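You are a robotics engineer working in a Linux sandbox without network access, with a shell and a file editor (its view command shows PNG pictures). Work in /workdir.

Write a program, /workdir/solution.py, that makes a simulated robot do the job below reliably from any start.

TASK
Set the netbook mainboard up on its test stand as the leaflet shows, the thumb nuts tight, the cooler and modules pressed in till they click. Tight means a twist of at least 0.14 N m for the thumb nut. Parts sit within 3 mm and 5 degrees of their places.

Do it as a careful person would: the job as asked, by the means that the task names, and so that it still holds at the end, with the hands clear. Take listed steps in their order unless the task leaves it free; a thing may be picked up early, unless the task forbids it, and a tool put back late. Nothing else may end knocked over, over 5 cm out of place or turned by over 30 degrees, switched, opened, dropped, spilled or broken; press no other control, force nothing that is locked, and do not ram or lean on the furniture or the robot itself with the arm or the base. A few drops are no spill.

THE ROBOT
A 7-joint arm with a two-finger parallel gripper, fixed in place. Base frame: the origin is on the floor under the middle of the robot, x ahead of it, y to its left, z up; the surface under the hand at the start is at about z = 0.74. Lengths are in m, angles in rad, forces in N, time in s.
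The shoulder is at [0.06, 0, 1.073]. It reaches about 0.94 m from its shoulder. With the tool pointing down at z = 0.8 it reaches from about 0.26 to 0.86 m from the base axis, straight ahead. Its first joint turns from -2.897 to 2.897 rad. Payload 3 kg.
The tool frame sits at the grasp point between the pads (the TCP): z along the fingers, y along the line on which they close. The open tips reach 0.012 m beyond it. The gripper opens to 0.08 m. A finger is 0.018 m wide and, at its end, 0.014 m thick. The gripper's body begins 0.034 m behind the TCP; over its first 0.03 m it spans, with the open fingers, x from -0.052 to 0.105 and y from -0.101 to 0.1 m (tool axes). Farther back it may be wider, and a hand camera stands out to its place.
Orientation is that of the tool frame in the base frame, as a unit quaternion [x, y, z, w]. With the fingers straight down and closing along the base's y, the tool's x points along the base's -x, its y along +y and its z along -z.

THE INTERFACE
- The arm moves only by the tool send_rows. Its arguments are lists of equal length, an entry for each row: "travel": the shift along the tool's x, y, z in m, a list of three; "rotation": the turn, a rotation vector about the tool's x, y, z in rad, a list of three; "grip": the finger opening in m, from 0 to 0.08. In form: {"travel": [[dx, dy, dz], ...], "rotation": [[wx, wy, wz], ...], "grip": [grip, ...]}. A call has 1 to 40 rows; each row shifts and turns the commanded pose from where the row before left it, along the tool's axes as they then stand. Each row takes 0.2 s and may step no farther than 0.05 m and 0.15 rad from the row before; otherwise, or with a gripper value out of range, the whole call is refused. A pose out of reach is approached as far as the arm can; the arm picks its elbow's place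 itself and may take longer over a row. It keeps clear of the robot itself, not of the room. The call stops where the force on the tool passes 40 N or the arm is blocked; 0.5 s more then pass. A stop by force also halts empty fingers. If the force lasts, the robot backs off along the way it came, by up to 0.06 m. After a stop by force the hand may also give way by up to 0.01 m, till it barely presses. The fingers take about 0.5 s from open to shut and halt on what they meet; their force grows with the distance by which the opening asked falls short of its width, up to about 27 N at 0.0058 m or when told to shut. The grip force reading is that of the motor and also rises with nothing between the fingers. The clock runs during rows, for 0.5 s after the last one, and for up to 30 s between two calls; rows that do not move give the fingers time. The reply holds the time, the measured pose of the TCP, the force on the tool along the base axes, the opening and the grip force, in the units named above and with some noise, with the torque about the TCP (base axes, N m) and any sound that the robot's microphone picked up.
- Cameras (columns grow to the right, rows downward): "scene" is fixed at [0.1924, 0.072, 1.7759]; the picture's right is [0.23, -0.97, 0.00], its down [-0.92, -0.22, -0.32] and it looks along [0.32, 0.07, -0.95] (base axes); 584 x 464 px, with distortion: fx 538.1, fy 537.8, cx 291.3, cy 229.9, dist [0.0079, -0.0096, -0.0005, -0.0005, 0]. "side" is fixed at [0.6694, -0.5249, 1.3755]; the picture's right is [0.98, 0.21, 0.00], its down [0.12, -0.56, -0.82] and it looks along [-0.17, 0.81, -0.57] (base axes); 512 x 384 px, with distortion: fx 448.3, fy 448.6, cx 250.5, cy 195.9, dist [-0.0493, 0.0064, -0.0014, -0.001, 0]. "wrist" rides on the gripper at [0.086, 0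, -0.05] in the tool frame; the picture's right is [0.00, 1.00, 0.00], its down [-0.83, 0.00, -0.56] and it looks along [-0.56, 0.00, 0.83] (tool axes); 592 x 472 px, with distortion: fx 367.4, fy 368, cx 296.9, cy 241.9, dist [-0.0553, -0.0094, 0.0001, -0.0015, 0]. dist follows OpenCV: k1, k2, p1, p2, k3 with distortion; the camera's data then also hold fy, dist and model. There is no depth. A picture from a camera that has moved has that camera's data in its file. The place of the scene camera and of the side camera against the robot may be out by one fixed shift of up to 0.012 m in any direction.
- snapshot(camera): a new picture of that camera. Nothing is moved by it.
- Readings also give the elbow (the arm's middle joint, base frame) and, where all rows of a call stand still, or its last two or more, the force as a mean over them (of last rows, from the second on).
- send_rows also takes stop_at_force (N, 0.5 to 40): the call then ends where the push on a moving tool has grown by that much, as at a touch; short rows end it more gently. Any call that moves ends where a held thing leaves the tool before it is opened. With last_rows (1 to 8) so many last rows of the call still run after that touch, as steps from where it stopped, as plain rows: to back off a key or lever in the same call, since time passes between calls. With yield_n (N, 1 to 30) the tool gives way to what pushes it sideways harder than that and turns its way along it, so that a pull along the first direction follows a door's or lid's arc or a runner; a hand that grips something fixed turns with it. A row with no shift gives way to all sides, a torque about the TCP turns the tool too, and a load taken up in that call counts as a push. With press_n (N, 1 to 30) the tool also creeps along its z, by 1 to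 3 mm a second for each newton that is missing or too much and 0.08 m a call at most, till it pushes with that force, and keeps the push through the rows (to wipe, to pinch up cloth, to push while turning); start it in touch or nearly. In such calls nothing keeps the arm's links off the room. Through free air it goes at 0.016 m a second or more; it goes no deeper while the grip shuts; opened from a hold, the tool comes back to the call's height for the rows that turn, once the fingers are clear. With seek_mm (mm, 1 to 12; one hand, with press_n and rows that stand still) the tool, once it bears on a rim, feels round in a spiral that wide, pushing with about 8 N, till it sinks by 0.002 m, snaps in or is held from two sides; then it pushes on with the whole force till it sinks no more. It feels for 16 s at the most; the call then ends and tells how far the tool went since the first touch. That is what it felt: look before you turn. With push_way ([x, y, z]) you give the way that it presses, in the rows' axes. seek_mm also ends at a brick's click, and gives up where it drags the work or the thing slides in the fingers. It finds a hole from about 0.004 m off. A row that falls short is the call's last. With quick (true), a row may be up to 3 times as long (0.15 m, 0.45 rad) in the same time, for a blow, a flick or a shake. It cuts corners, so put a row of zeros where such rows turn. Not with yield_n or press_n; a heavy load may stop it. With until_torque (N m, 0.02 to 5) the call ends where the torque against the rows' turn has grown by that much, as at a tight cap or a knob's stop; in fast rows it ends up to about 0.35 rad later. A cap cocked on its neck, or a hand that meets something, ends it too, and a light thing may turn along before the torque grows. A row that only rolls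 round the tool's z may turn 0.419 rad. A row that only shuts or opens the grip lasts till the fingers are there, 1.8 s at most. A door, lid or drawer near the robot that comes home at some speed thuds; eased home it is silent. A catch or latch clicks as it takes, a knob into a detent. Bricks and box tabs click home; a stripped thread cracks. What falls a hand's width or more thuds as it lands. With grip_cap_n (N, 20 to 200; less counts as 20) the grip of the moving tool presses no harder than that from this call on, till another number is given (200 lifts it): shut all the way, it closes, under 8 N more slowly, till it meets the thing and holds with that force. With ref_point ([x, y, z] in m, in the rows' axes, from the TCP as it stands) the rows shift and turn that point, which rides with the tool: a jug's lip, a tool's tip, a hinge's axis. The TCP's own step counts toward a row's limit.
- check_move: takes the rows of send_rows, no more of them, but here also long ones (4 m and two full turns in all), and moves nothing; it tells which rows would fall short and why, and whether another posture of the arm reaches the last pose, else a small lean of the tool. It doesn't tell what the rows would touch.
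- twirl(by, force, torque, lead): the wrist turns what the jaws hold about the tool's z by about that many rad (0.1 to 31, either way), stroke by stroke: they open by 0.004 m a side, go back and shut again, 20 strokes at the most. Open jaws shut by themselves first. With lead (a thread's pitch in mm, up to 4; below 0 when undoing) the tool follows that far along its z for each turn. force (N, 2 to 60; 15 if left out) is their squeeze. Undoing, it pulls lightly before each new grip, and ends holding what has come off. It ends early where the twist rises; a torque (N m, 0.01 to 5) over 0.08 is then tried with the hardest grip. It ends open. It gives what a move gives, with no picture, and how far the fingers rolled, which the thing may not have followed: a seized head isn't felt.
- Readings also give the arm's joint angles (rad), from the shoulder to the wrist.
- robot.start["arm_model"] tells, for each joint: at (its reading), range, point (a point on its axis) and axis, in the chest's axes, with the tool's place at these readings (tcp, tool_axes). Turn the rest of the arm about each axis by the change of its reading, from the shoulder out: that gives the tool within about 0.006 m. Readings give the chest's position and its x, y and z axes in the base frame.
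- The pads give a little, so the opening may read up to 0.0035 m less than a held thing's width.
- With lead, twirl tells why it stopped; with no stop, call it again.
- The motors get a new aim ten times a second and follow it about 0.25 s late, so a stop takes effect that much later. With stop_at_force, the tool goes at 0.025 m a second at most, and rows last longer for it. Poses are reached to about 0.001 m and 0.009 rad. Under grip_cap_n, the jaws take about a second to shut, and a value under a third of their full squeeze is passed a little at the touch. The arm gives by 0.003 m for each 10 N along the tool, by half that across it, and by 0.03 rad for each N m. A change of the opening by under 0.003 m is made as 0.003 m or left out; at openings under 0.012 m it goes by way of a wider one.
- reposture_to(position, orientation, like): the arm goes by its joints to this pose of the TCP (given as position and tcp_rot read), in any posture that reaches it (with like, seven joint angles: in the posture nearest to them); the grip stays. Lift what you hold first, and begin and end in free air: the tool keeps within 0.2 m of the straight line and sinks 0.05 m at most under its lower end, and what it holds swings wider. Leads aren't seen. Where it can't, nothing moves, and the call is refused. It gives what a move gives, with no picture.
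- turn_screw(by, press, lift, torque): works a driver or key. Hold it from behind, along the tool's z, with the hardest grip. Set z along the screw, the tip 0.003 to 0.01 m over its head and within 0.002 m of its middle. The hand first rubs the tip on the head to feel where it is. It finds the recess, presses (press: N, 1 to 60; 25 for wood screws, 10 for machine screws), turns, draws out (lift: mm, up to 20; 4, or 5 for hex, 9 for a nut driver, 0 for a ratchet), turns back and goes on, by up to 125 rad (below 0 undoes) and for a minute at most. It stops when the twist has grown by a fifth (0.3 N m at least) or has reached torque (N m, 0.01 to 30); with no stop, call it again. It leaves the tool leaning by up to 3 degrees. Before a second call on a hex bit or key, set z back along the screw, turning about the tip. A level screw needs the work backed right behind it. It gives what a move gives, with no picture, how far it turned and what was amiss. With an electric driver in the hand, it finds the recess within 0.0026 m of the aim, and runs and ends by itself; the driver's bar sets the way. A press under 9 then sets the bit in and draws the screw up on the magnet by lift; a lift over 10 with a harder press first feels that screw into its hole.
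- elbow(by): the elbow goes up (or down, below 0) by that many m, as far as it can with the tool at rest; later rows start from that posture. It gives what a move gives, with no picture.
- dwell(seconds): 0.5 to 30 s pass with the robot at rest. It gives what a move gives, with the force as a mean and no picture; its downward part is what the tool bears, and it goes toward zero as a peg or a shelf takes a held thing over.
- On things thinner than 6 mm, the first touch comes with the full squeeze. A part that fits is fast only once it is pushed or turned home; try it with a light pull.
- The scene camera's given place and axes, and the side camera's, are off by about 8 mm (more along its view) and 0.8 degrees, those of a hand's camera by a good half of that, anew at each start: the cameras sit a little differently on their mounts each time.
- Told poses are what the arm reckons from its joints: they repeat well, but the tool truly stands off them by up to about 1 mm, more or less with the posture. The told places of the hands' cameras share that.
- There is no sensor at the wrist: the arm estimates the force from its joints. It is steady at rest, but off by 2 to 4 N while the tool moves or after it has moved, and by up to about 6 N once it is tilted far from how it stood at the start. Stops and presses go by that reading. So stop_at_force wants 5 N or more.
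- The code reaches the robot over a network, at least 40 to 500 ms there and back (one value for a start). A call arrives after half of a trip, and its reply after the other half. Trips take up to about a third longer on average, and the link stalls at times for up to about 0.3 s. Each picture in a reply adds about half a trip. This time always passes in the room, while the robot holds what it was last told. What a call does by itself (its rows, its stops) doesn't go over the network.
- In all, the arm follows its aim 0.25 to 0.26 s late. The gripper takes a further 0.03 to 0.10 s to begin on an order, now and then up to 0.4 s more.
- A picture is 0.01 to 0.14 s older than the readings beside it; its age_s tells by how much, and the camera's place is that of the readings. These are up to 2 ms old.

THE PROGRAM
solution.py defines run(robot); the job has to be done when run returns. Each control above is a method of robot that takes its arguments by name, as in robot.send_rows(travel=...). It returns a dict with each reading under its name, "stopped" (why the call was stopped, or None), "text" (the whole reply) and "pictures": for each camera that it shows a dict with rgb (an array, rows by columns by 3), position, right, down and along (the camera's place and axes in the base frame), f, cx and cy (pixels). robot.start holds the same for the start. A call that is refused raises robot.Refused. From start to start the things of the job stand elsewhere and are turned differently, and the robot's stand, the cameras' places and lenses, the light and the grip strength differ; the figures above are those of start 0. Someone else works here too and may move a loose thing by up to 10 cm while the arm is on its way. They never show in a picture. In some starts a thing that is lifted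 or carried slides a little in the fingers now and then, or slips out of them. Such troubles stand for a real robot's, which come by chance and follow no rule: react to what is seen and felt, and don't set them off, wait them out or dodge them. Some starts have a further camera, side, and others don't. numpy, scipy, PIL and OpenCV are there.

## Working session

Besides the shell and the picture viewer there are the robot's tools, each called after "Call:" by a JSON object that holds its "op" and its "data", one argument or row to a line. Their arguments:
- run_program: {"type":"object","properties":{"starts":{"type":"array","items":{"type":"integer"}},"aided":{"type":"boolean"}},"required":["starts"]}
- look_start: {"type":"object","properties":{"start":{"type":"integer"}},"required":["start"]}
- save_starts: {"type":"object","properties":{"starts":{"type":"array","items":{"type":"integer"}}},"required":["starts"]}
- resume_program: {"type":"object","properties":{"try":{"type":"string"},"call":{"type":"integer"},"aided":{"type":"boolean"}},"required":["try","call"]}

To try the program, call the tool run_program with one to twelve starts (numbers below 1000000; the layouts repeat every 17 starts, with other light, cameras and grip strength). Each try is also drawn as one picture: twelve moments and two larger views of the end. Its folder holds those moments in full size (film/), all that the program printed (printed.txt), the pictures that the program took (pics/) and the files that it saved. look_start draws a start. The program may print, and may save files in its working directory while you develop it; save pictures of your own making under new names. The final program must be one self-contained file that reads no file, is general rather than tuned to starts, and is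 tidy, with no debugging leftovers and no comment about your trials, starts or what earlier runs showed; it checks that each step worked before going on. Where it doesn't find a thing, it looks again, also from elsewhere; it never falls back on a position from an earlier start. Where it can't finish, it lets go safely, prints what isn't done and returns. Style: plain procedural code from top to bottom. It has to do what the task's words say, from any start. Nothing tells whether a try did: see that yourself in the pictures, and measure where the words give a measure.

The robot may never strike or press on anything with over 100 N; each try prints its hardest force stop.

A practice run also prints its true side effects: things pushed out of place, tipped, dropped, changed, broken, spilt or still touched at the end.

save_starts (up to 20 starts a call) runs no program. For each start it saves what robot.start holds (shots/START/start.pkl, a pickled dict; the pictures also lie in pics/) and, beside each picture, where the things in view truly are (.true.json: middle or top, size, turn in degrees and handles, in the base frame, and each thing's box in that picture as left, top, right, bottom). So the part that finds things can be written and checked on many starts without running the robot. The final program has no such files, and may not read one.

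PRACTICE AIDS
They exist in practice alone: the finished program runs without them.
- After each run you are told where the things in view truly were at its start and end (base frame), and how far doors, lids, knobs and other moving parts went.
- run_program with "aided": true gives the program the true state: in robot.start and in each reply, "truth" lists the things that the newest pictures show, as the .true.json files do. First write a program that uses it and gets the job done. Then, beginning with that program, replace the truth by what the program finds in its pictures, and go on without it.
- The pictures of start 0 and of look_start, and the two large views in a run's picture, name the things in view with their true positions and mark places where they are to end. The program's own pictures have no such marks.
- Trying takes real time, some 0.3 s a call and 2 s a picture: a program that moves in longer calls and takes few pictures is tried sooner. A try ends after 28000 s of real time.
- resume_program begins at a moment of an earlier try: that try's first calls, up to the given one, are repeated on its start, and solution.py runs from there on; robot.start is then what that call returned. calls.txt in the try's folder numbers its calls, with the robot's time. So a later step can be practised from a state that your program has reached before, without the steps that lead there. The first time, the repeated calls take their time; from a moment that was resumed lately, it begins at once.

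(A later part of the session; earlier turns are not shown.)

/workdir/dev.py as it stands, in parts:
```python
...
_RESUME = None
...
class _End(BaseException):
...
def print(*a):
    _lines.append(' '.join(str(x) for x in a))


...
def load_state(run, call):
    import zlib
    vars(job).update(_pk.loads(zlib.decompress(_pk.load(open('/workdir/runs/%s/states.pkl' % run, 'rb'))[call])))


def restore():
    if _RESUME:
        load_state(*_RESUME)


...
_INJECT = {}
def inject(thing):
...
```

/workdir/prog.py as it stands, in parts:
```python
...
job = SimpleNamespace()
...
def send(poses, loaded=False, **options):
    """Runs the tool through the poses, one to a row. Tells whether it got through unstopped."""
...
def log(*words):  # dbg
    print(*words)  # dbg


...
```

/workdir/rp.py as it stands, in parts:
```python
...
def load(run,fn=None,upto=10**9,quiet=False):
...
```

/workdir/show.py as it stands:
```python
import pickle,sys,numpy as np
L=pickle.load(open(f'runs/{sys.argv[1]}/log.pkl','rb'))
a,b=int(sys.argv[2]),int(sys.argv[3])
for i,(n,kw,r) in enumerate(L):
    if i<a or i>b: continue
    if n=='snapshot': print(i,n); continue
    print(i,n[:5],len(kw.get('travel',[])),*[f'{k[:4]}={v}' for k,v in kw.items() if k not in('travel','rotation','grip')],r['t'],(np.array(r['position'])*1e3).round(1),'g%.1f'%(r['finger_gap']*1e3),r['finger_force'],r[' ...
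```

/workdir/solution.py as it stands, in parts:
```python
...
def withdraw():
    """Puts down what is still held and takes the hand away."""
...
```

```bash
cd /workdir && cat src/g_steps.py src/z_run.py dev.py
```

```text
# ---------------------------------------------------------------- the steps of the leaflet

PITCH = 0.8


def slide_on(seat, rim):
    """Lets a spacer or the board down over the studs; tells whether it went on."""
    if lower(seat, rim) > 2 and not (feel_in(seat) and height_over(seat) < 5):
        return False
    let_go()
    return True


def is_seated(thing, seat):
    """Looks from above whether the thing lies on its seat."""
    if norm((job.tool - seat)[:2, 3]) > 25:
        travel(hand_pose(seat[:3, 3], bearing(seat[:3, 3])))
    pose, fit = refine([look()], SHAPES[thing.name], seat, (1.5, 1.5, 0, 0, 0, 0.01))
    log('  seated', difference(seat, pose) * [1, 1, 1, 57, 57, 57], 'fit %.2f' % fit)  # dbg
    thing.pose = pose
    return fit > 0.22 and norm(difference(seat, pose)[:3]) < 2.5


def twirl(nut, turn):
    """Turns a nut down its thread with a light grip; tells whether it has stopped."""
    note(job.robot.twirl(by=turn, force=15, torque=0.2, lead=PITCH))
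    job.aim = job.tool
    nut.pose = shifted(nut.pose, -UP * PITCH * job.reading["fingers rolled"] / (2 * pi))
    log('  twirl', (job.tool - nut.pose)[:3, 3], '%.1f' % (nut.pose - job.board)[2, 3], job.reading["fingers rolled"], round(job.gap), (job.reading["stopped"] or '')[:40], job.reading.get("heard"))  # dbg
    return "twist" in (job.reading["stopped"] or "")


def start_nut(seat, rim):
    """Sets a nut on its stud and gives it a first turn; tells whether it went on."""
    if lower(seat, rim) > 5.4 and not feel_in(seat):
        return False
    twirl(hand_over(), 6)
    return True


def twists(opening):
    """What the wrist reads as twist while the fingers roll on with this opening."""
    start, readings = job.aim, []
    set_fingers(opening)
    for k in range(1, 15):
        send([start @ frame(yaw=0.11 * k)], loaded=True)
        readings.append(job.reading["ft_torque"][2])
    set_fingers(24)
    move(start)
    return np.array(readings)


def tighten(nut, seat):
    """Runs the nut down, then turns with the full grip till the twist shows that it is tight."""
    def go_to(height):
        point = seat[:3, 3] + height * UP
        set_fingers(25)
        if norm(job.tool[:3, 3] - point) > 10:
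            travel(hand_pose(point, bearing(point) + 0.8))
            reach_for(nut, hand_pose(point, bearing(point) + 0.8))
        point[:2] = (point[:2] + job.tool[:2, 3]) / 2
        send(sweep(job.aim, hand_pose(point, bearing(point) + 0.8)))

    for _ in range(10):
        go_to(20 + max((nut.pose - seat)[2, 3], 1.3))
        if twirl(nut, 10) or (nut.pose - seat)[2, 3] < -0.5:
            go_to(19.5)
            idle = twists(24).mean()
            # The knurl slips through the fingers tooth by tooth, so it is the peaks that count.
            peaks = [np.percentile(twists(0), 85) - idle for _ in range(3)]
            log('  twist', ' '.join('%.2f' % p for p in peaks), job.reading.get("heard"))  # dbg
            if np.median(peaks) >= 0.17:
                move(shifted(job.aim, 55 * UP), 8)
                return is_seated(nut, seat)
    set_fingers(25)
    return False


def push(travel_left):
    """Pushes down harder and harder, giving way sideways, till there is a click."""
    floor = job.tool[2, 3] - travel_left
    while not job.clicked and job.reading["ft_force"][2] < 32 and job.tool[2, 3] > floor:
        if not move(shifted(job.aim, np.array(job.reading["ft_force"]) * [0.08, 0.08, 0] - 1.2 * UP), loaded=True):
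            break
    log('  press %.1f' % (job.tool[2, 3] - floor - travel_left), job.reading["ft_force"], job.clicked)  # dbg


def wiggle(seat, depth):
    """Rubs the held part round on the rim of its socket under a light load, till it has sunk to this height."""
    middle, steps = job.tool, 0
    while steps < 22 and height_over(seat) > depth and not job.clicked:
        steps += 1
        radius, angle = 0.3 + 0.07 * steps, 1.3 * steps
        move(shifted(middle, [radius * np.cos(angle), radius * np.sin(angle), (job.tool - middle)[2, 3] - 1.4]), loaded=True)
    if steps: log('  wiggle', steps, (job.tool - middle)[:3, 3], job.reading["ft_force"])  # dbg
    if steps:
        move(job.tool, loaded=True)


def plug_in(seat, rim):
    """Pushes a part into its socket; tells whether it went in."""
    for shift in (0, 1.5, -1.5):
        # The fingers centre the part one way; across that, other places are tried where it meets the rim.
        if lower(shifted(seat, shift * unit(job.tool[:3, 0] * [1, 1, 0])), rim) < rim + 1.5:
            wiggle(seat, rim - 2.5)
        if height_over(seat) < rim - 1:
            set_fingers(0)
            push(height_over(seat) + 3)
            log('  height %.1f' % height_over(seat))  # dbg
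            if job.clicked or height_over(seat) < rim - 2.5:
                let_go()
                return True
        move(shifted(job.tool, (rim + 5 - height_over(seat)) * UP), 3)
        bring_over([seat])
    return False


def press_home(thing, seat):
    """Presses with the shut fingers on a part that stands in its socket and has not clicked yet."""
    if not job.clicked:
        set_fingers(0)
        top, points = apply(seat, (0, 0, bounds(thing.name)[1][2] + 12.2)), obstacles(without=thing)
        poses = [hand_pose(top, heading(seat) + yaw) for yaw in SQUARE]
        pose = max(poses, key=lambda pose: merit(pose, [8], points)[0] - 0.1 * abs(stance(pose) - stance(job.tool))[6])
        travel(pose)
        move(shifted(pose, 12 * UP), 10)
        descend(shifted(pose, -UP), 1.2, 7)
        push(job.tool[2, 3] - top[2] + 3)
        move(shifted(job.tool, 50 * UP), 8)
    is_seated(thing, seat)  # dbg
    thing.pose = seat
    return job.clicked


# Each step: the part, its place on the mounted board, the turns that look alike, the height of the rim
# that it has to pass, the way to put it on and the way to make sure of it.
STEPS = ([("spacer", frame(x, y, -14), ROUND, 20.4, slide_on, is_seated) for x, y in STUDS[::-1]]
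         + [("board", frame(), (0,), 8.4, slide_on, is_seated)]
         + [("nut", frame(x, y), ROUND, 6.5, start_nut, tighten) for x, y in STUDS[::-1]]
         + [(name, place, turns, rim, plug_in, press_home) for name, place, turns, rim in (
             ("heat sink", frame(-24, 0, 1.5), (0, pi), 5.5),
             ("fan", frame(-24, 0, 18.5), SQUARE, 5),
             ("memory module", frame(14, 12, 0, pi / 2), (0,), 6),
             ("memory module", frame(35, 12, 0, pi / 2), (0,), 6),
             ("drive card", frame(-24, 43), (0,), 6),
             ("radio card", frame(-24, -43), (0,), 6),
             ("fault display", frame(24, -44), (0,), 6),
             ("boot stick", frame(60, 0, 0, pi / 2), (0,), 11),
             ("clock battery", frame(-66, 0, 0, pi / 2), (0,), 6))])


def choose_part(name, seat):
    """The part to use next: one that is already in work, else the first in the rack or the nearest."""
    for turn in (0.0, 1.3, -1.3):
        loose = [thing for thing in job.things if thing.name == name and not thing.fixed]
        if loose:
            return min(loose, key=lambda thing: thing.slot[2] if thing.slot
                       else norm((thing.pose - seat)[:2, 3]) - 1000 * thing.strayed)
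        survey(survey_views(turn))
    raise Lost(f"no {name} was found")


def seat_under(thing, seats, rim):
    """The seat that a thing already stands on, if any."""
    for seat in seats:
        off = difference(seat, thing.pose)
        if norm(off[:2]) < 2.5 and off[2] < min(rim, 6.5) and norm(off[3:]) < 0.2:
            return seat
    return None


def fit_part(name, seats, rim, put_on, secure):
    """Fetches a part and fits it on its seat, looking for it anew whenever something goes wrong."""
    job.clicked, doubts = False, 0
    for attempt in range(12):
        checkpoint()  # dbg
        try:
            if job.missing is not None:
                find_again(job.missing, 110)
                job.missing = None
            thing = job.held or choose_part(name, seats[0])
            log(name, 't %.0f' % job.reading["t"], 'call', len(job.robot.log))  # dbg
            seat = seat_under(thing, seats, rim) if doubts < 2 else None
            if seat is None:
                if job.held is None:
                    fetch(thing, seats)
                inject(thing)  # dbg
                seat = bring_over(seats)
                job.clicked, doubts = False, 0
                if not put_on(seat, rim):
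                    if attempt % 2:
                        set_down(-pitch_in_hand())
                    print(f"Trying again: the {name} did not go on.")
                    continue
            if secure(thing, seat):
                thing.fixed = True
                return
            print(f"Trying again: the {name} is not home.")
            job.missing, doubts = thing, doubts + 1
        except Slipped as trouble:
            print(f"Trying again: {trouble}.")
            log('  at call', len(job.robot.log) - 1, job.tool[:3, 3])  # dbg
            job.missing = hand_over()
        except Trouble as trouble:
            print(f"Trying again: {trouble}.")
            if job.held is None and job.missing is None:
                back_off()
                if thing.strayed:
                    job.missing = thing
                else:
                    survey(survey_views(attempt * 1.3))
    raise Lost(f"the {name} would not go on")


def measure_board():
    """Sees where the board has come to lie, within the play of its holes."""
    views = []
    for turn in (pi / 2, pi):
        travel(hand_pose(job.board[:3, 3] + 90 * UP, heading(job.board) + turn))
        views.append(look())
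    pose, fit = refine(views, SHAPES["board"], job.board, (1, 1, 0.1, 0, 0, 0.01))
    log('board', difference(job.board, pose) * [1, 1, 1, 57, 57, 57], fit)  # dbg
    job.board = pose


def assemble():
    if not job.things:  # dbg
      calibrate(find_stand())
      survey(survey_views(0))
    for name, place, turns, *way in STEPS[job.done:]:
        if name == "heat sink":
            measure_board()
        fit_part(name, [job.board @ place @ frame(yaw=turn) for turn in turns], *way)
        job.done += 1


def log(*words):  # dbg
    print(*words)  # dbg


def withdraw():
    """Puts down what is still held and takes the hand away."""
    try:
        if job.held is not None:
            set_down(np.clip(-pitch_in_hand(), LEAST_TILT, MOST_TILT))
    except (Trouble, job.robot.Refused):
        job.held = None
    back_off()
    move(raised(job.aim, job.table + 120), 8)


def run(robot):
    job.robot, job.clicked, job.opening, job.eye, job.table = robot, False, 80.0, np.eye(4), TABLE_HEIGHT
    job.things, job.racked, job.colours, job.held, job.missing, job.done = [], list(RACK_SLOTS), {}, None, None, 0
    note(robot.start)
    job.aim = job.tool
    restore()  # dbg
    try:
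        assemble()
        print("The mainboard is set up.")
    except (Trouble, Lost, robot.Refused) as trouble:
        print(f"Not finished: {trouble}. Still to be fitted: {', '.join(step[0] for step in STEPS[job.done:])}.")
    withdraw()


# ---- development tail
import pickle as _pk, os as _os, traceback as _tb
np.set_printoptions(precision=1, suppress=True, linewidth=200)
_RESUME = None


def _pack(r):
    r = dict(r)
    if r.get('pictures'):
        r['pictures'] = {c: dict(p, rgb=cv2.imencode('.png', p['rgb'])[1]) for c, p in r['pictures'].items()}
    return r


def _unpack(r):
    r = dict(r)
    if r.get('pictures'):
        r['pictures'] = {c: dict(p, rgb=cv2.imdecode(p['rgb'], 1)) for c, p in r['pictures'].items()}
    return r


class _End(BaseException):
    pass


class _Log:
    def __init__(self, robot, old=None, upto=0):
        self.r, self.old, self.upto = robot, old, upto
        self.start = _unpack(old[0][2]) if old else robot.start
        self.log = [('start', {}, _pack(self.start))]
        self.Refused = robot.Refused if robot else RuntimeError

    def __getattr__(self, name):
        def call(**kw):
            n = len(self.log)
            if self.old and n <= self.upto:
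                if n >= len(self.old) or self.old[n][0] != name:
                    raise _End('replay diverged at call %d' % n)
                self.log.append(self.old[n])
                return _unpack(self.old[n][2])
            if self.r is None:
                raise _End('end of log')
            r = getattr(self.r, name)(**kw)
            self.log.append((name, kw, _pack(r)))
            return r
        return call


_run = run
_print, _lines, _states = print, [], {}


def print(*a):
    _lines.append(' '.join(str(x) for x in a))


def checkpoint():
    import zlib
    _states[len(job.robot.log) - 1 + _BASE] = zlib.compress(_pk.dumps({k: v for k, v in vars(job).items() if k != 'robot'}), 1)


def load_state(run, call):
    import zlib
    vars(job).update(_pk.loads(zlib.decompress(_pk.load(open('/workdir/runs/%s/states.pkl' % run, 'rb'))[call])))


def restore():
    if _RESUME:
        load_state(*_RESUME)


_BASE = _RESUME[1] if _RESUME else 0


def run(robot):
    log = _Log(robot)
    try:
        _run(log)
    except BaseException:
        print(_tb.format_exc()[-900:])
    finally:
        _pk.dump(log.log, open('log.pkl', 'wb'))
        _pk.dump(_states, open('states.pkl', 'wb'))
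        open('out.txt', 'w').write('\n'.join(_lines) + '\n')
        _print('\n'.join([l[:150] for l in _lines if l.startswith(('Try', 'Not', 'The'))][-6:] + [_lines[-1][-200:]]))


_INJECT = {}


def inject(thing):
    "fault injection: drop a part once, at a share of the way to the board"
    if _INJECT.get(thing.name):
        share = _INJECT[thing.name].pop(0)
        goal = job.aim.copy(); goal[:2, 3] += share * (job.board[:2, 3] - goal[:2, 3])
        route = plan_route([job.aim, shifted(goal, 5 * UP)])
        send(route[:-2]); job.opening = job.gap + 8
        print('  injected drop', thing.name, len(job.robot.log))
        send(route[-2:] + [shifted(route[-1], 14 * unit((job.board[:3, 3] - goal[:3, 3]) * [1, 1, 0]))])
```

```bash
cd /workdir && ls runs | tail -25 && head -5 runs/026_start44/calls.txt && sed -n '564,569p' runs/026_start44/calls.txt && grep -n "call" runs/026_start44/out.txt | tail -8 && ./build 026_start44 566 && python3 -c "
import pickle
print(sorted(pickle.load(open('runs/026_start44/states.pkl','rb'))))
l=pickle.load(open('runs/026_start44/log.pkl','rb'))
for i in range(563,569): print(i,l[i][0],l[i][2].get('t'))
"
```

```text
022_start20
022_start22
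023_start19
023_start22
024_start19
024_start32
024_start40
025_start41
025_start43
025_start44
025_start46
025_start47
025_start52
025_start53
025_start57
026_start43
026_start44
026_start47
026_start52
026_start53
026_start54
026_start56
026_start57
026_start58
026_start63
1 3.6 s send_rows
2 3.9 s snapshot
3 8.2 s send_rows
4 8.6 s snapshot
5 11.0 s send_rows
564 1450.3 s elbow
565 1451.4 s send_rows
566 1451.7 s snapshot
567 1453.1 s send_rows
568 1456.8 s send_rows
569 1457.2 s snapshot
145:heat sink t 1576 call 627
151:heat sink t 1602 call 642
157:heat sink t 1629 call 657
163:heat sink t 1656 call 672
169:heat sink t 1693 call 689
175:heat sink t 1734 call 705
181:heat sink t 1763 call 720
187:heat sink t 1792 call 735
[56, 77, 97, 118, 137, 156, 258, 358, 458, 566, 579, 594, 609, 626, 641, 656, 671, 688, 704, 719, 734]
563 send_rows 1448.9
564 elbow 1450.3
565 send_rows 1451.4
566 snapshot None
567 send_rows 1453.1
568 send_rows 1456.8
```

Call:
{"op": "resume_program", "data": {
  "try": "026_start44",
  "call": 566,
  "aided": true
}}

```text
start 44: the program ran to its end; ended at 2017 s after 338 calls; force stops 0; side effects: none; picture: runs/027_start44/film.png
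truly, at the start (base frame, m): nylon spacer middle [0.363, 0.635, 0.746], turned 156.0 degrees; nylon spacer middle [0.423, 0.616, 0.746], turned 74.0 degrees; nylon spacer middle [0.622, 0.327, 0.746], turned -111.0 degrees; nylon spacer middle [0.169, 0.533, 0.746], turned 41.0 degrees; netbook mainboard middle [0.329, 0.467, 0.769], turned -62.0 degrees; thumb nut middle [0.523, 0.253, 0.746], turned 111.0 degrees; thumb nut middle [0.695, 0.39, 0.746], turned -105.0 degrees; thumb nut middle [0.452, 0.206, 0.746], turned -109.0 degrees; thumb nut middle [0.477, 0.283, 0.746], turned -40.0 degrees; copper heat sink middle [0.834, 0.339, 0.751], turned 110.0 degrees; clip-on fan middle [0.601, 0.125, 0.747], turned 67.0 degrees; memory module middle [0.756, 0.32, 0.759], turned -137.0 degrees; memory module middle [0.73, 0.295, 0.759], turned -137.0 degrees; drive card middle [0.685, 0.288, 0.765], turned -47.0 degrees; radio card middle [0.721, 0.251, 0.759], turned -47.0 degrees; fault code display middle [0.659, 0.264, 0.761], turned -47.0 degrees
truly, at the end (base frame, m): nylon spacer middle [0.544, 0.338, 0.754], turned 97.0 degrees; nylon spacer middle [0.51, 0.49, 0.754], turned 59.0 degrees; nylon spacer middle [0.604, 0.397, 0.754], turned -52.0 degrees; nylon spacer middle [0.451, 0.43, 0.754], turned 43.0 degrees; netbook mainboard middle [0.528, 0.414, 0.766], turned -45.0 degrees; thumb nut middle [0.544, 0.337, 0.768], turned 28.0 degrees; thumb nut middle [0.603, 0.397, 0.768], turned -168.0 degrees; thumb nut middle [0.45, 0.431, 0.768], turned -30.0 degrees; thumb nut middle [0.51, 0.49, 0.768], turned -17.0 degrees; copper heat sink middle [0.511, 0.431, 0.775], turned 135.0 degrees; clip-on fan middle [0.511, 0.431, 0.788], turned 135.0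 degrees; memory module middle [0.561, 0.398, 0.777], turned -45.0 degrees; memory module middle [0.546, 0.412, 0.777], turned -45.0 degrees; drive card middle [0.54, 0.46, 0.783], turned -45.0 degrees; radio card middle [0.479, 0.4, 0.777], turned -45.0 degrees; fault code display middle [0.513, 0.365, 0.779], turned -45.0 degrees
Trying again: the heat sink is not where it was.
The mainboard is set up.
The mainboard is set up.
```

```bash
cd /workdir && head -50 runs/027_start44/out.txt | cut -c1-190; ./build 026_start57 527
```

```text
board [-0.1 -0.2 -0.1  0.   0.  -0.1] 0.4838533302387791
heat sink t 1462 call 7
  colour [0. 0. 0.] 0.67
  sight heat sink [-0.4  0.   0.   0.   0.  -0. ] fit 0.63
  grasp tilt 0.5 spin 3.32 open 61 direct False q [0.208, 0.993, 0.241, 1.367, -0.194, 0.312, -3.272]
  close [ 0.1 -0.1 -0.5  0.   0.   0.1] fit 0.57 0.54
  gap 40.2 17.7 [ 1.8 -0.   3.5]
  set down tilt -0.50 [705.7 107.1 763.9] -0.4 [-1.6, -0.8, 1.0]
  colour [ 6. -3.  0.] 0.26
Trying again: the heat sink is not where it was.
    place [717.2 110.9 742.1] 0.61
    place [657.2 216.9 779.6] 0.08
    place [703.2 216.9 772.1] 0.05
    place [717.2 110.9 742.1] 0.57
    fit [713.9 107.9 750.7] lean 1 fit 0.72 sil 0.61 [(1531, 1), (1530, 1), (115, 179), (115, 179), (115, 179), (115, 179), (-60, 1), (-67, 1)]
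heat sink t 1580 call 54
  colour [0. 0. 0.] 0.74
  sight heat sink [ 0.1  0.2  0.  -0.  -0.   0.1] fit 0.78
  grasp tilt 0.0 spin 0.01 open 52 direct True q [0.333, 0.665, -0.19, 1.763, 0.197, 0.726, -0.136]
  close [-0.1 -0.1  0.2 -0.  -0.   0.4] fit 0.77 0.76
  gap 40.0 18.5 [ 0. -0.  1.]
  hold near [-0.7  0.1 -0.4  0.4  4.3 -0.3] 529 far [ 0.5 -1.3 -0.5] 506  call 62
  lower err [0.  0.2] end [ 0.  -0.5  2.6] F [-1.3, -0.7, 1.3] True
  press -2.0 [0.4, 0.2, 14.2] True
  height 0.7
  seated [ 0.2  0.7  0.   0.   0.  -0.1] fit 0.79
fan t 1629 call 82
  colour [ 1. -1.  0.] 0.62
  sight fan [-0.5 -0.1  0.   0.   0.  -0.1] fit 0.43
  grasp tilt 0.0 spin -0.62 open 57 direct True q [0.585, 0.44, -0.342, 2.199, 0.284, 0.539, 0.428]
  close [ 0.1  0.  -0.1  0.   0.  -0. ] fit 0.39 0.37
  gap 44.3 16.9 [-0.4  0.   0.4]
  hold near [-0.3  0.5 -0.5  0.1  0.   0.1] 359 far [-1.2  0.3 -9. ] 319  call 90
  lower err [-0.2  0.6] end [-0.   0.1  2.3] F [-0.8, -0.8, 2.7] True
  press -1.2 [-2.3, -1.4, 22.8] True
  height 1.2
  seated [-0.2 -0.5 -0.   0.   0.  -0.1] fit 0.33
memory module t 1674 call 112
  sight memory module [ 0.1 -0.6  0.   0.   0.  -0. ] fit 0.46
  grasp tilt 0.0 spin 0.34 open 80 direct True q [0.447, 0.829, -0.044, 1.459, 0.066, 0.808, -0.382]
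  close [ 0.  -0.4 -0.1 -1.  -0.   0.1] fit 0.53 0.46
  gap 67.2 17.2 [-0.8  0.  -0.2]
  hold near [-0.  -0.5 -0.4  0.4 -0.7 -0.2] 576 far [ 0.  -0.5 -0.7] 576  call 122
  lower err [ 0.2 -0.2] end [0.2 0.  1.4] F [-1.0, -0.4, 2.5] True
  press -1.3 [-2.9, -2.0, 23.3] True
  height 0.2
  seated [0.2 0.  0.  0.  0.  0.3] fit 0.47
memory module t 1724 call 144
  sight memory module [0.1 0.1 0.  0.  0.  0.2] fit 0.43
  grasp tilt 0.0 spin 0.33 open 80 direct True q [0.438, 0.949, -0.014, 1.236, 0.031, 0.911, -0.349]
```

View /workdir/runs/027_start44/film.png

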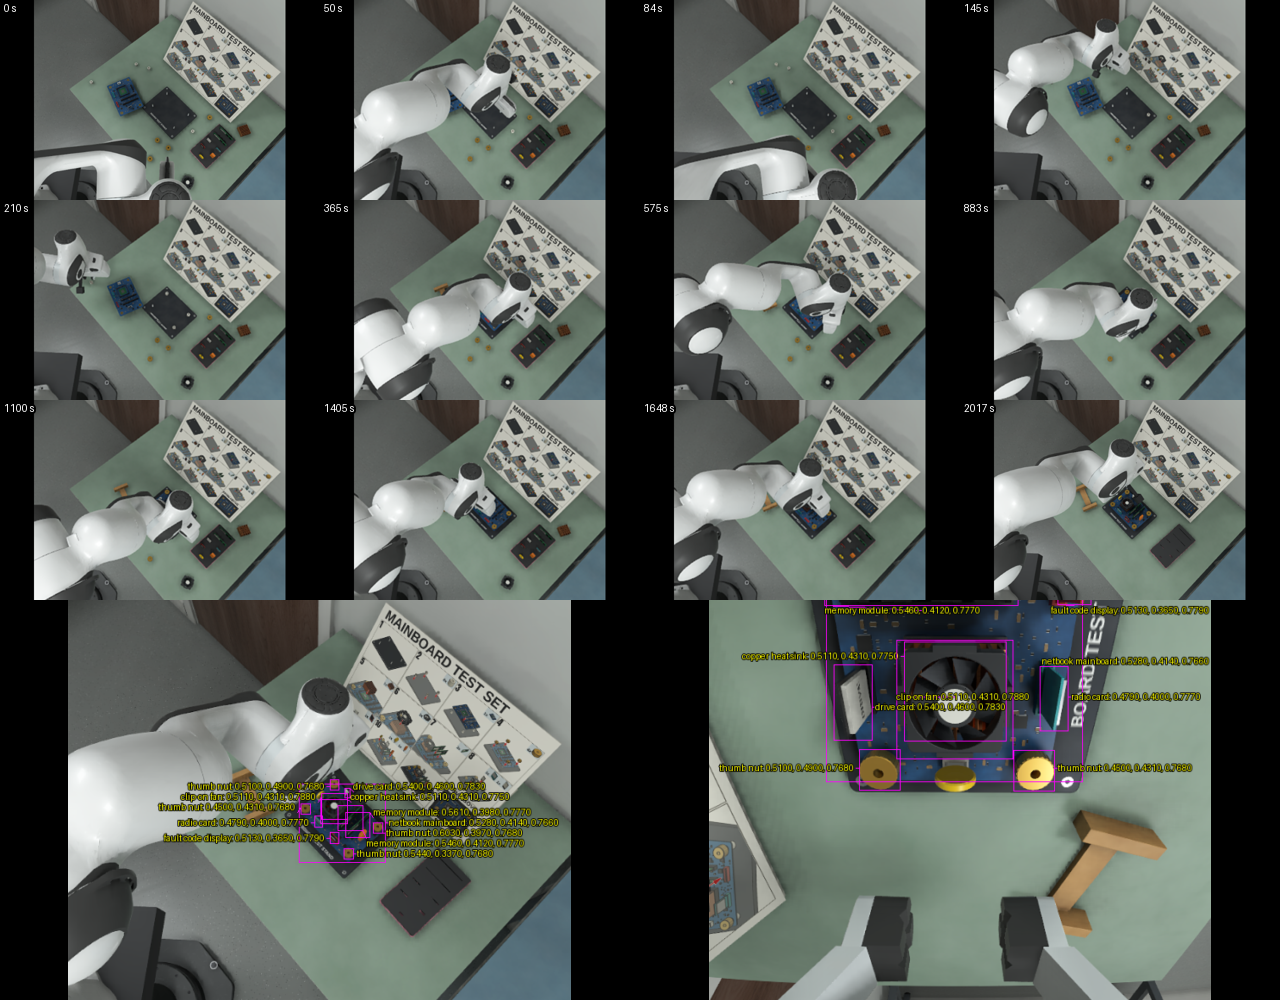

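Call:
{"op": "resume_program", "data": {
  "try": "026_start57",
  "call": 527,
  "aided": true
}}

```text
start 57: the program ran to its end; ended at 2120 s after 487 calls; force stops 0; side effects: none; picture: runs/028_start57/film.png
truly, at the start (base frame, m): nylon spacer middle [0.296, 0.358, 0.746], turned -163.0 degrees; nylon spacer middle [0.464, 0.672, 0.746], turned 107.0 degrees; nylon spacer middle [0.363, 0.326, 0.746], turned 105.0 degrees; nylon spacer middle [0.647, 0.426, 0.746], turned 147.0 degrees; netbook mainboard middle [0.386, 0.514, 0.769], turned -73.0 degrees; thumb nut middle [0.883, 0.312, 0.746], turned -30.0 degrees; thumb nut middle [0.821, 0.232, 0.746], turned 127.0 degrees; thumb nut middle [0.452, 0.31, 0.746], turned -123.0 degrees; thumb nut middle [0.62, 0.058, 0.746], turned 119.0 degrees; copper heat sink middle [0.665, 0.014, 0.751], turned -158.0 degrees; clip-on fan middle [0.512, 0.233, 0.747], turned -99.0 degrees; memory module middle [0.74, 0.24, 0.759], turned -128.0 degrees; memory module middle [0.718, 0.212, 0.759], turned -128.0 degrees; drive card middle [0.674, 0.199, 0.765], turned -38.0 degrees; radio card middle [0.715, 0.167, 0.759], turned -38.0 degrees; fault code display middle [0.652, 0.171, 0.761], turned -38.0 degrees
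truly, at the end (base frame, m): nylon spacer middle [0.579, 0.302, 0.754], turned 147.0 degrees; nylon spacer middle [0.486, 0.396, 0.754], turned 92.0 degrees; nylon spacer middle [0.546, 0.455, 0.754], turned 105.0 degrees; nylon spacer middle [0.639, 0.362, 0.754], turned 141.0 degrees; netbook mainboard middle [0.563, 0.379, 0.766], turned -45.0 degrees; thumb nut middle [0.486, 0.395, 0.768], turned -129.0 degrees; thumb nut middle [0.545, 0.455, 0.768], turned -169.0 degrees; thumb nut middle [0.639, 0.361, 0.768], turned -151.0 degrees; thumb nut middle [0.579, 0.302, 0.768], turned 71.0 degrees; copper heat sink middle [0.546, 0.396, 0.775], turned -45.0 degrees; clip-on fan middle [0.546, 0.396, 0.788], turned -45.0 degrees; memory module middle [0.596, 0.362, 0.777], turned -45.0 degrees; memory module middle [0.581, 0.377, 0.777], turned -45.0 degrees; drive card middle [0.576, 0.425, 0.783], turned -45.0 degrees; radio card middle [0.515, 0.365, 0.777], turned -45.0 degrees; fault code display middle [0.548, 0.33, 0.779], turned -44.0 degrees
Trying again: the fingers missed the nut.
Trying again: the nut slipped out of the fingers.
The mainboard is set up.
The mainboard is set up.
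```

```bash
cd /workdir && head -60 runs/028_start57/out.txt | cut -c1-190; ./build 025_start43 451; python3 -c "
import pickle
print(sorted(pickle.load(open('runs/025_start43/states.pkl','rb'))))
print(sorted(pickle.load(open('runs/026_start43/states.pkl','rb'))))"
```

```text
nut t 1207 call 1
  colour [1. 1. 0.] 0.95
  sight nut [ 0.1 -0.8  0.   0.   0.   0. ] fit 0.54
  grasp tilt 0.7 spin -2.58 open 49 direct False q [0.281, 1.068, 0.073, 1.173, 0.833, 0.45, 1.836]
  close [-0.1 -0.1  0.5  0.   0.  -1. ] fit 0.52 0.48
Trying again: the fingers missed the nut.
  leaflet [ -2. 177.  -8.] 0.0 match 0.56 fit 0.42
  rack [232. -35.  -8.] 7.0 match 0.85 fit 0.43
  heat sink [ 325. -185.   -8.] -112.0 match 0.93 fit 0.66
  fan [  68. -133.   -8.] 127.0 match 0.70 fit 0.36
  nut [273. 187.  -8.] 165.0 match 0.92 fit 0.44
nut t 1248 call 20
  colour [1. 1. 0.] 1.01
  sight nut [ 0.2 -1.5  0.   0.   0.   0. ] fit 0.54
  grasp tilt 0.7 spin -2.55 open 49 direct False q [0.424, 1.093, -0.168, 1.124, 1.089, 0.564, 1.731]
  close [ 0.2 -0.   0.4  0.   0.  -1.2] fit 0.51 0.48
  gap 18.5 19.1 [2.3 0.  4.5]
  set down tilt -0.70 [578.2  73.  759.2] -0.1 [-2.7, 1.2, 4.9]
  colour [0. 0. 0.] 1.00
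  sight nut [-0.2 -0.4  0.   0.  -0.   0. ] fit 0.50
  grasp tilt 0.0 spin -0.17 open 32 direct True q [0.442, 0.349, -0.283, 2.335, 0.216, 0.478, 0.017]
  close [ 0.2 -0.3  0.4 -0.  -0.  -0.1] fit 0.49 0.46
  gap 19.1 19.7 [ 0.2  0.  -0.9]
Trying again: the nut slipped out of the fingers.
  at call 41 [533.3 213.6 782.2]
    place [567.1 201.6 747.8] 0.69
    place [643.1 133.6 780.3] 0.09
    place [555.1 223.6 762.8] 0.05
    place [569.1 201.6 747.8] 0.67
    fit [567.6 202.  747.3] lean 178 fit 0.49 sil 1.00 [(157, 178), (157, 178), (156, 178), (152, 178), (128, 1), (127, 1), (125, 1), (125, 1)]
nut t 1340 call 62
  rescue lean 178 hand [-0.3  0.3  0.   3.5] [4.  0.  7.6] [0.7 0.7 0. ] 29.6 value 0.68 call 62
  down 14.07201118608873 [-0.3, -1.6, -1.6]
  gap 18.7 19.4 [ 3.5 -0.   7.2]
  set down tilt -0.85 [528.6 114.1 754.8] -0.8 [-0.6, -0.2, 3.4]
    place [523.1 116.3 747.8] 0.67
    place [523.1 116.3 747.8] 0.67
    fit [523.5 115.4 749.5] lean 91 fit 0.43 sil 0.94 [(79, 91), (79, 91), (78, 91), (78, 91), (18, 86), (17, 86), (17, 86), (16, 86)]
  rescue lean 91 hand [ 0.1 -0.3  0.  -0.1] [-0. -0.  6.] [0.3 1.  0. ] 29.6 value 0.43 call 88
  down 14.372011186088685 [-2.9, -2.1, -0.8]
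  gap 19.3 19.6 [-0.6  0.   6. ]
  set down tilt -0.85 [524.7 117.5 754.9] -0.7 [-0.2, -0.5, 1.3]
    place [524.7 118.5 747.8] 0.67
    place [524.7 118.5 747.8] 0.67
    fit [524.3 116.2 747.2] lean 1 fit 0.53 sil 0.89 [(138, 1), (138, 1), (136, 1), (131, 1), (106, 179), (104, 179), (102, 179), (98, 179)]
  colour [0. 0. 0.] 1.01
  sight nut [ 0.3 -0.3 -0.  -0.  -0.  -0. ] fit 0.50
  grasp tilt 0.0 spin -0.11 open 32 direct True q [0.428, 0.258, -0.168, 2.477, 0.14, 0.403, 0.009]
  close [ 0.1 -0.2  0.2 -0.  -0.   0.3] fit 0.51 0.49
  gap 18.7 18.6 [ 0.9 -0.   0.6]
  hold near [-0.1 -0.3 -0.5 -0.  -0.2 -0. ] 179 far [-0.2 -0.5 -0. ] 178  call 120
  lower err [-0.1  0.4] end [-0.1 -0.4  4.7] F [-2.7, 0.8, -0.2] True
  twirl [ 0.2  0.6 16.4] 4.0 6.004 30  None
  twirl [ 0.2  0.4 18.9] 2.7 10.001 30  None
  twirl [-0.2  0.4 20.5] 1.4 10.001 29  None
  twirl [ 0.2  0.6 20.3] 0.1 10.001 29  None
  twirl [-0.1  1.2 22.9] -0.7 6.248 29  None
  twist 0.26 0.27 0.29 None
  seated [-0.   0.7  0.   0.   0.  -0. ] fit 0.53
board [ 0.3  1.  -0.2  0.   0.   0. ] 0.44262026539210286
[52, 71, 94, 113, 132, 151, 251, 353, 451, 468, 483, 498, 518, 531, 546, 563, 578, 596, 615, 630]
[54, 75, 85, 110, 135, 160, 189, 216, 243, 270, 297, 324, 351]
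```

```bash
cd /workdir; for d in runs/025_* runs/026_* runs/027_* runs/028_*; do echo $d $(stat -c '%y' $d/calls.txt | cut -c1-19) $(ls -lt --time-style=full-iso $d/pics | tail -1 | awk '{print $7}' | cut -c1-8) $(wc -l < $d/calls.txt); done; python3 show.py 028_start57 1 8 | cut -c1-260; python3 show.py 028_start57 20 28 | cut -c1-260
```

```text
runs/025_start41 1970-01-01 00:00:00 00:00:00 1023
runs/025_start43 1970-01-01 00:00:00 00:00:00 649
runs/025_start44 1970-01-01 00:00:00 00:00:00 284
runs/025_start46 1970-01-01 00:00:00 00:00:00 891
runs/025_start47 1970-01-01 00:00:00 00:00:00 829
runs/025_start52 1970-01-01 00:00:00 00:00:00 959
runs/025_start53 1970-01-01 00:00:00 00:00:00 1910
runs/025_start57 1970-01-01 00:00:00 00:00:00 274
runs/026_start43 1970-01-01 00:00:00 00:00:00 382
runs/026_start44 1970-01-01 00:00:00 00:00:00 751
runs/026_start47 1970-01-01 00:00:00 00:00:00 899
runs/026_start52 1970-01-01 00:00:00 00:00:00 882
runs/026_start53 1970-01-01 00:00:00 00:00:00 1096
runs/026_start54 1970-01-01 00:00:00 00:00:00 849
runs/026_start56 1970-01-01 00:00:00 00:00:00 947
runs/026_start57 1970-01-01 00:00:00 00:00:00 721
runs/026_start58 1970-01-01 00:00:00 00:00:00 905
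runs/026_start63 1970-01-01 00:00:00 00:00:00 934
runs/027_start44 1970-01-01 00:00:00 00:00:00 904
runs/028_start57 1970-01-01 00:00:00 00:00:00 1014
1 send_ 34 1217.8 [851.8 283.9 836. ] g49.6 0.1 [-5.1, -0.2, 1.3]   
2 snapshot
3 send_ 5 1219.9 [856.2 289.9 794.3] g49.6 0.0 [-4.8, 0.6, 0.7]   
4 send_ 12 stop=8 1222.9 [873.  312.  760.9] g49.6 0.1 [-6.2, 0.0, 2.1]   
5 snapshot
6 send_ 1 1224.4 [873.1 311.9 761.1] g17.6 0.3 [-6.5, 0.5, 2.2]   
7 send_ 10 1227.1 [873.7 312.  836.6] g17.4 0.0 [-3.7, 0.7, 0.6]   
8 send_ 30 1233.9 [ 575.5  392.6 1010.4] g17.4 0.0 [-2.7, -0.5, 0.0]   
20 send_ 31 1260.6 [854.1 284.1 835.1] g49.6 0.1 [-6.7, -0.6, 1.5]   
21 snapshot
22 send_ 5 1262.5 [858.5 290.6 794.1] g49.6 0.1 [-4.4, -0.5, 0.1]   
23 send_ 12 stop=8 1265.6 [876.  314.6 760.2] g49.6 0.1 [-4.2, -1.9, 0.9]   
24 snapshot
25 send_ 1 1267.1 [876.  314.5 759.7] g18.5 19.1 [-4.0, -1.7, 0.7]   
26 send_ 6 1268.9 [876.2 315.2 769.8] g18.5 19.5 [-2.9, 0.1, 1.1]   
27 send_ 33 1276.5 [579.4  72.7 769.9] g18.5 19.5 [-1.3, 0.7, 0.5]   
28 elbow 0 by=0.3 1277.4 [579.3  73.  769.6] g18.5 19.1 [-1.2, 0.6, 0.6]   
```

```bash
cd /workdir && python3 - <<'E'
s=open('dev.py').read()
s=s.replace('''def restore():
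    if _RESUME:
        load_state(*_RESUME)


_BASE = _RESUME[1] if _RESUME else 0
''','''def restore():
    "finds the checkpoint that matches the moment resumed"
    global _BASE
    start = job.robot.start
    if _RESUME and start["t"] > 1:
        import zlib
        best = []
        for run, call, inj in _RESUME:
            state = _pk.loads(zlib.decompress(_pk.load(open('/workdir/runs/%s/states.pkl' % run, 'rb'))[call]))
            best.append((norm(state['tool'][:3, 3] - job.tool[:3, 3]) + abs(state['reading']['t'] - start['t']), run, call, inj))
        _, run, call, inj = min(best)
        print('resumed', run, call, inj, '%.1f' % _)
        load_state(run, call)
        _BASE = call
        _INJECT.update(inj)


_BASE = 0
''')
s=s.replace('''        send(route[:-2]); job.opening = job.gap + 8
''','''        send(route[:-2]); job.opening = job.gap + 8
''')
s=s.replace('''def inject(thing):
    "fault injection: drop a part once, at a share of the way to the board"
''','''def inject(thing):
    "fault injection: drop a part once, at a share of the way to the board"
    if _INJECT.get('stop') is not None and job.done > _INJECT['stop']:
        raise _End('stop')
''')
open('dev.py','w').write(s)
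open('build','w').write('''#!/bin/bash
# ./build [final | "[('RUN', CALL, {inject}), ...]"]
cd /workdir; cat src/*.py > prog.py
if [ "$1" = final ]; then grep -v '# dbg$' prog.py > solution.py; else cat prog.py dev.py > solution.py
if [ -n "$1" ]; then sed -i "s/^_RESUME = None/_RESUME = $1/" solution.py; fi; fi
cat prog.py dev.py > devprog.py
if [ -n "$INJ" ]; then sed -i "s/^_INJECT = {}/_INJECT = $INJ/" solution.py; fi
python3 -m py_compile solution.py
''')
E
grep -n " call " runs/026_start54/out.txt | grep -v hold | tail -12; grep -n "Try\|rescue\|lean" runs/026_start43/out.txt | head -12 | cut -c1-200; python3 -c "
import pickle
print(sorted(pickle.load(open('runs/026_start54/states.pkl','rb'))))"
```

```text
74:nut t 575 call 248
89:nut t 863 call 348
104:nut t 1168 call 448
120:heat sink t 1509 call 554
131:fan t 1553 call 583
142:memory module t 1601 call 614
152:memory module t 1647 call 644
162:drive card t 1694 call 675
173:radio card t 1742 call 707
183:fault display t 1783 call 733
194:boot stick t 1842 call 778
204:clock battery t 1884 call 805
30:Trying again: the spacer slipped out of the fingers.
36:    fit [575.9 430.8 754.7] lean 90 fit 0.49 sil 0.76 [(105, 90), (104, 90), (103, 90), (103, 90), (103, 90), (102, 90), (101, 90), (101, 90)]
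38:Trying again: there is no room to grasp the spacer.
43:    fit [576.  430.9 754.5] lean 90 fit 0.49 sil 0.75 [(105, 90), (103, 90), (103, 90), (102, 90), (101, 90), (101, 90), (100, 90), (99, 90)]
45:Trying again: there is no room to grasp the spacer.
50:    fit [576.1 430.9 755. ] lean 90 fit 0.51 sil 0.77 [(111, 90), (110, 90), (110, 90), (110, 90), (110, 90), (110, 90), (108, 90), (107, 90)]
52:Trying again: there is no room to grasp the spacer.
57:    fit [576.  430.8 754.9] lean 90 fit 0.51 sil 0.75 [(111, 90), (110, 90), (109, 90), (109, 90), (108, 90), (107, 90), (106, 90), (105, 90)]
59:Trying again: there is no room to grasp the spacer.
64:    fit [576.1 430.9 754.8] lean 90 fit 0.48 sil 0.74 [(104, 90), (101, 90), (101, 90), (101, 90), (100, 90), (100, 90), (100, 90), (96, 90)]
66:Trying again: there is no room to grasp the spacer.
71:    fit [575.9 430.9 754.7] lean 90 fit 0.51 sil 0.77 [(111, 90), (110, 90), (110, 90), (110, 90), (109, 90), (108, 90), (108, 90), (107, 90)]
[50, 69, 88, 107, 126, 145, 247, 347, 447, 553, 582, 613, 643, 674, 706, 732, 777, 804]
```

```bash
cd /workdir && cat >> dev.py <<'E'


_fit_part = fit_part


def fit_part(name, *a):
    "in tests, a failed step does not end the run, and steps can be left out"
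    if _INJECT.get('only') and name not in _INJECT['only']:
        return
    try:
        _fit_part(name, *a)
    except Lost as e:
        if not _INJECT.get('go on'):
            raise
        print('Not finished (test goes on):', e)
        job.missing = None
        withdraw()
E
sed -i 's/    for attempt in range(12):/    for attempt in range(ATTEMPTS):/; s/^PITCH = 0.8/PITCH = 0.8\nATTEMPTS = 12/' src/g_steps.py
python3 - <<'E'
s=open('/workdir/dev.py').read()
s=s.replace("        _INJECT.update(inj)\n","        _INJECT.update(inj)\n        globals()['ATTEMPTS'] = inj.get('attempts', 12)\n")
open('/workdir/dev.py','w').write(s)
E
./build "[('026_start43',110,{'stop':3}),('026_start54',613,{'go on':1,'attempts':4,'memory module':[0.45],'drive card':[0.45],'radio card':[0.45],'fault display':[0.45],'boot stick':[0.45],'clock battery':[0.45]})]"; grep -n "^_RESUME" solution.py
```

```text
1589:_RESUME = [('026_start43',110,{'stop':3}),('026_start54',613,{'go on':1,'attempts':4,'memory module':[0.45],'drive card':[0.45],'radio card':[0.45],'fault display':[0.45],'boot stick':[0.45],'clock battery':[0.45]})]
```

Call:
{"op": "resume_program", "data": {
  "try": "026_start43",
  "call": 110,
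  "aided": true
}}

```text
start 43: the program ran to its end; ended at 437 s after 139 calls; force stops 0; side effects: mb board is still touched; picture: runs/029_start43/film.png
truly, at the start (base frame, m): nylon spacer middle [0.501, 0.47, 0.746], turned -92.0 degrees; nylon spacer middle [0.337, 0.308, 0.746], turned -50.0 degrees; nylon spacer middle [0.431, 0.384, 0.746], turned 130.0 degrees; nylon spacer middle [0.463, 0.29, 0.746], turned -33.0 degrees; netbook mainboard middle [0.44, 0.564, 0.769], turned -38.0 degrees; thumb nut middle [0.422, 0.201, 0.746], turned 10.0 degrees; thumb nut middle [0.749, 0.333, 0.746], turned 154.0 degrees; thumb nut middle [0.881, 0.302, 0.746], turned -138.0 degrees; thumb nut middle [0.476, 0.247, 0.746], turned -21.0 degrees; copper heat sink middle [0.619, 0.111, 0.751], turned -159.0 degrees; clip-on fan middle [0.84, 0.138, 0.747], turned -80.0 degrees; memory module middle [0.779, 0.249, 0.759], turned -130.0 degrees; memory module middle [0.756, 0.221, 0.759], turned -130.0 degrees; drive card middle [0.712, 0.209, 0.765], turned -40.0 degrees; radio card middle [0.752, 0.176, 0.759], turned -40.0 degrees; fault code display middle [0.689, 0.181, 0.761], turned -40.0 degrees
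truly, at the end (base frame, m): 
    ~~~~~~~~~^^^^^^^^^^
  File "solution.py", line 1507, in fit_part
    inject(thing)  # dbg
    ~~~~~~^^^^^^^
  File "solution.py", line 1691, in inject
    raise _End('stop')
<run_path>._End: stop
```

Call:
{"op": "resume_program", "data": {
  "try": "026_start54",
  "call": 613,
  "aided": true
}}

```text
start 54: the program ran to its end; ended at 3483 s after 832 calls; force stops 1, the hardest at 92 N; side effects: none; picture: runs/030_start54/film.png
truly, at the start (base frame, m): nylon spacer middle [0.305, 0.314, 0.746], turned -171.0 degrees; nylon spacer middle [0.251, 0.414, 0.746], turned -2.0 degrees; nylon spacer middle [0.431, 0.51, 0.746], turned 86.0 degrees; nylon spacer middle [0.203, 0.403, 0.746], turned -113.0 degrees; netbook mainboard middle [0.363, 0.459, 0.769], turned -42.0 degrees; thumb nut middle [0.62, 0.407, 0.746], turned 77.0 degrees; thumb nut middle [0.571, 0.105, 0.746], turned -137.0 degrees; thumb nut middle [0.629, 0.021, 0.746], turned 4.0 degrees; thumb nut middle [0.366, 0.216, 0.746], turned 28.0 degrees; copper heat sink middle [0.396, 0.307, 0.751], turned 102.0 degrees; clip-on fan middle [0.738, 0.06, 0.747], turned -6.0 degrees; memory module middle [0.761, 0.242, 0.759], turned -154.0 degrees; memory module middle [0.729, 0.226, 0.759], turned -154.0 degrees; drive card middle [0.684, 0.234, 0.765], turned -64.0 degrees; radio card middle [0.707, 0.187, 0.759], turned -64.0 degrees; fault code display middle [0.652, 0.218, 0.761], turned -64.0 degrees
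truly, at the end (base frame, m): nylon spacer middle [0.51, 0.419, 0.754], turned 174.0 degrees; nylon spacer middle [0.544, 0.267, 0.754], turned -63.0 degrees; nylon spacer middle [0.603, 0.325, 0.754], turned 72.0 degrees; nylon spacer middle [0.451, 0.36, 0.754], turned -134.0 degrees; netbook mainboard middle [0.527, 0.343, 0.766], turned -45.0 degrees; thumb nut middle [0.603, 0.326, 0.768], turned -23.0 degrees; thumb nut middle [0.544, 0.267, 0.768], turned 155.0 degrees; thumb nut middle [0.45, 0.36, 0.768], turned -43.0 degrees; thumb nut middle [0.51, 0.419, 0.768], turned -65.0 degrees; copper heat sink middle [0.511, 0.36, 0.775], turned 135.0 degrees; clip-on fan middle [0.511, 0.36, 0.788], turned 44.0 degrees; memory module middle [0.762, 0.243, 0.759], turned -155.0 degrees; memory module middle [0.545, 0.341, 0.779], turned 135.0 degrees; drive card middle [0.273, 0.364, 0.742], turned 149.0 degrees; radio card middle [0.479, 0.329, 0.777], turned -45.0 degrees; fault code display middle [0.6, 0.24, 0.742], turned 2.0 degrees
Trying again: there is no room to grasp the boot stick.
Trying again: there is no room to grasp the boot stick.
Not finished (test goes on): the boot stick would not go on
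Trying again: the clock battery slipped out of the fingers.
Not finished (test goes on): the clock battery could not be found again
The mainboard is set up.
The mainboard is set up.
```

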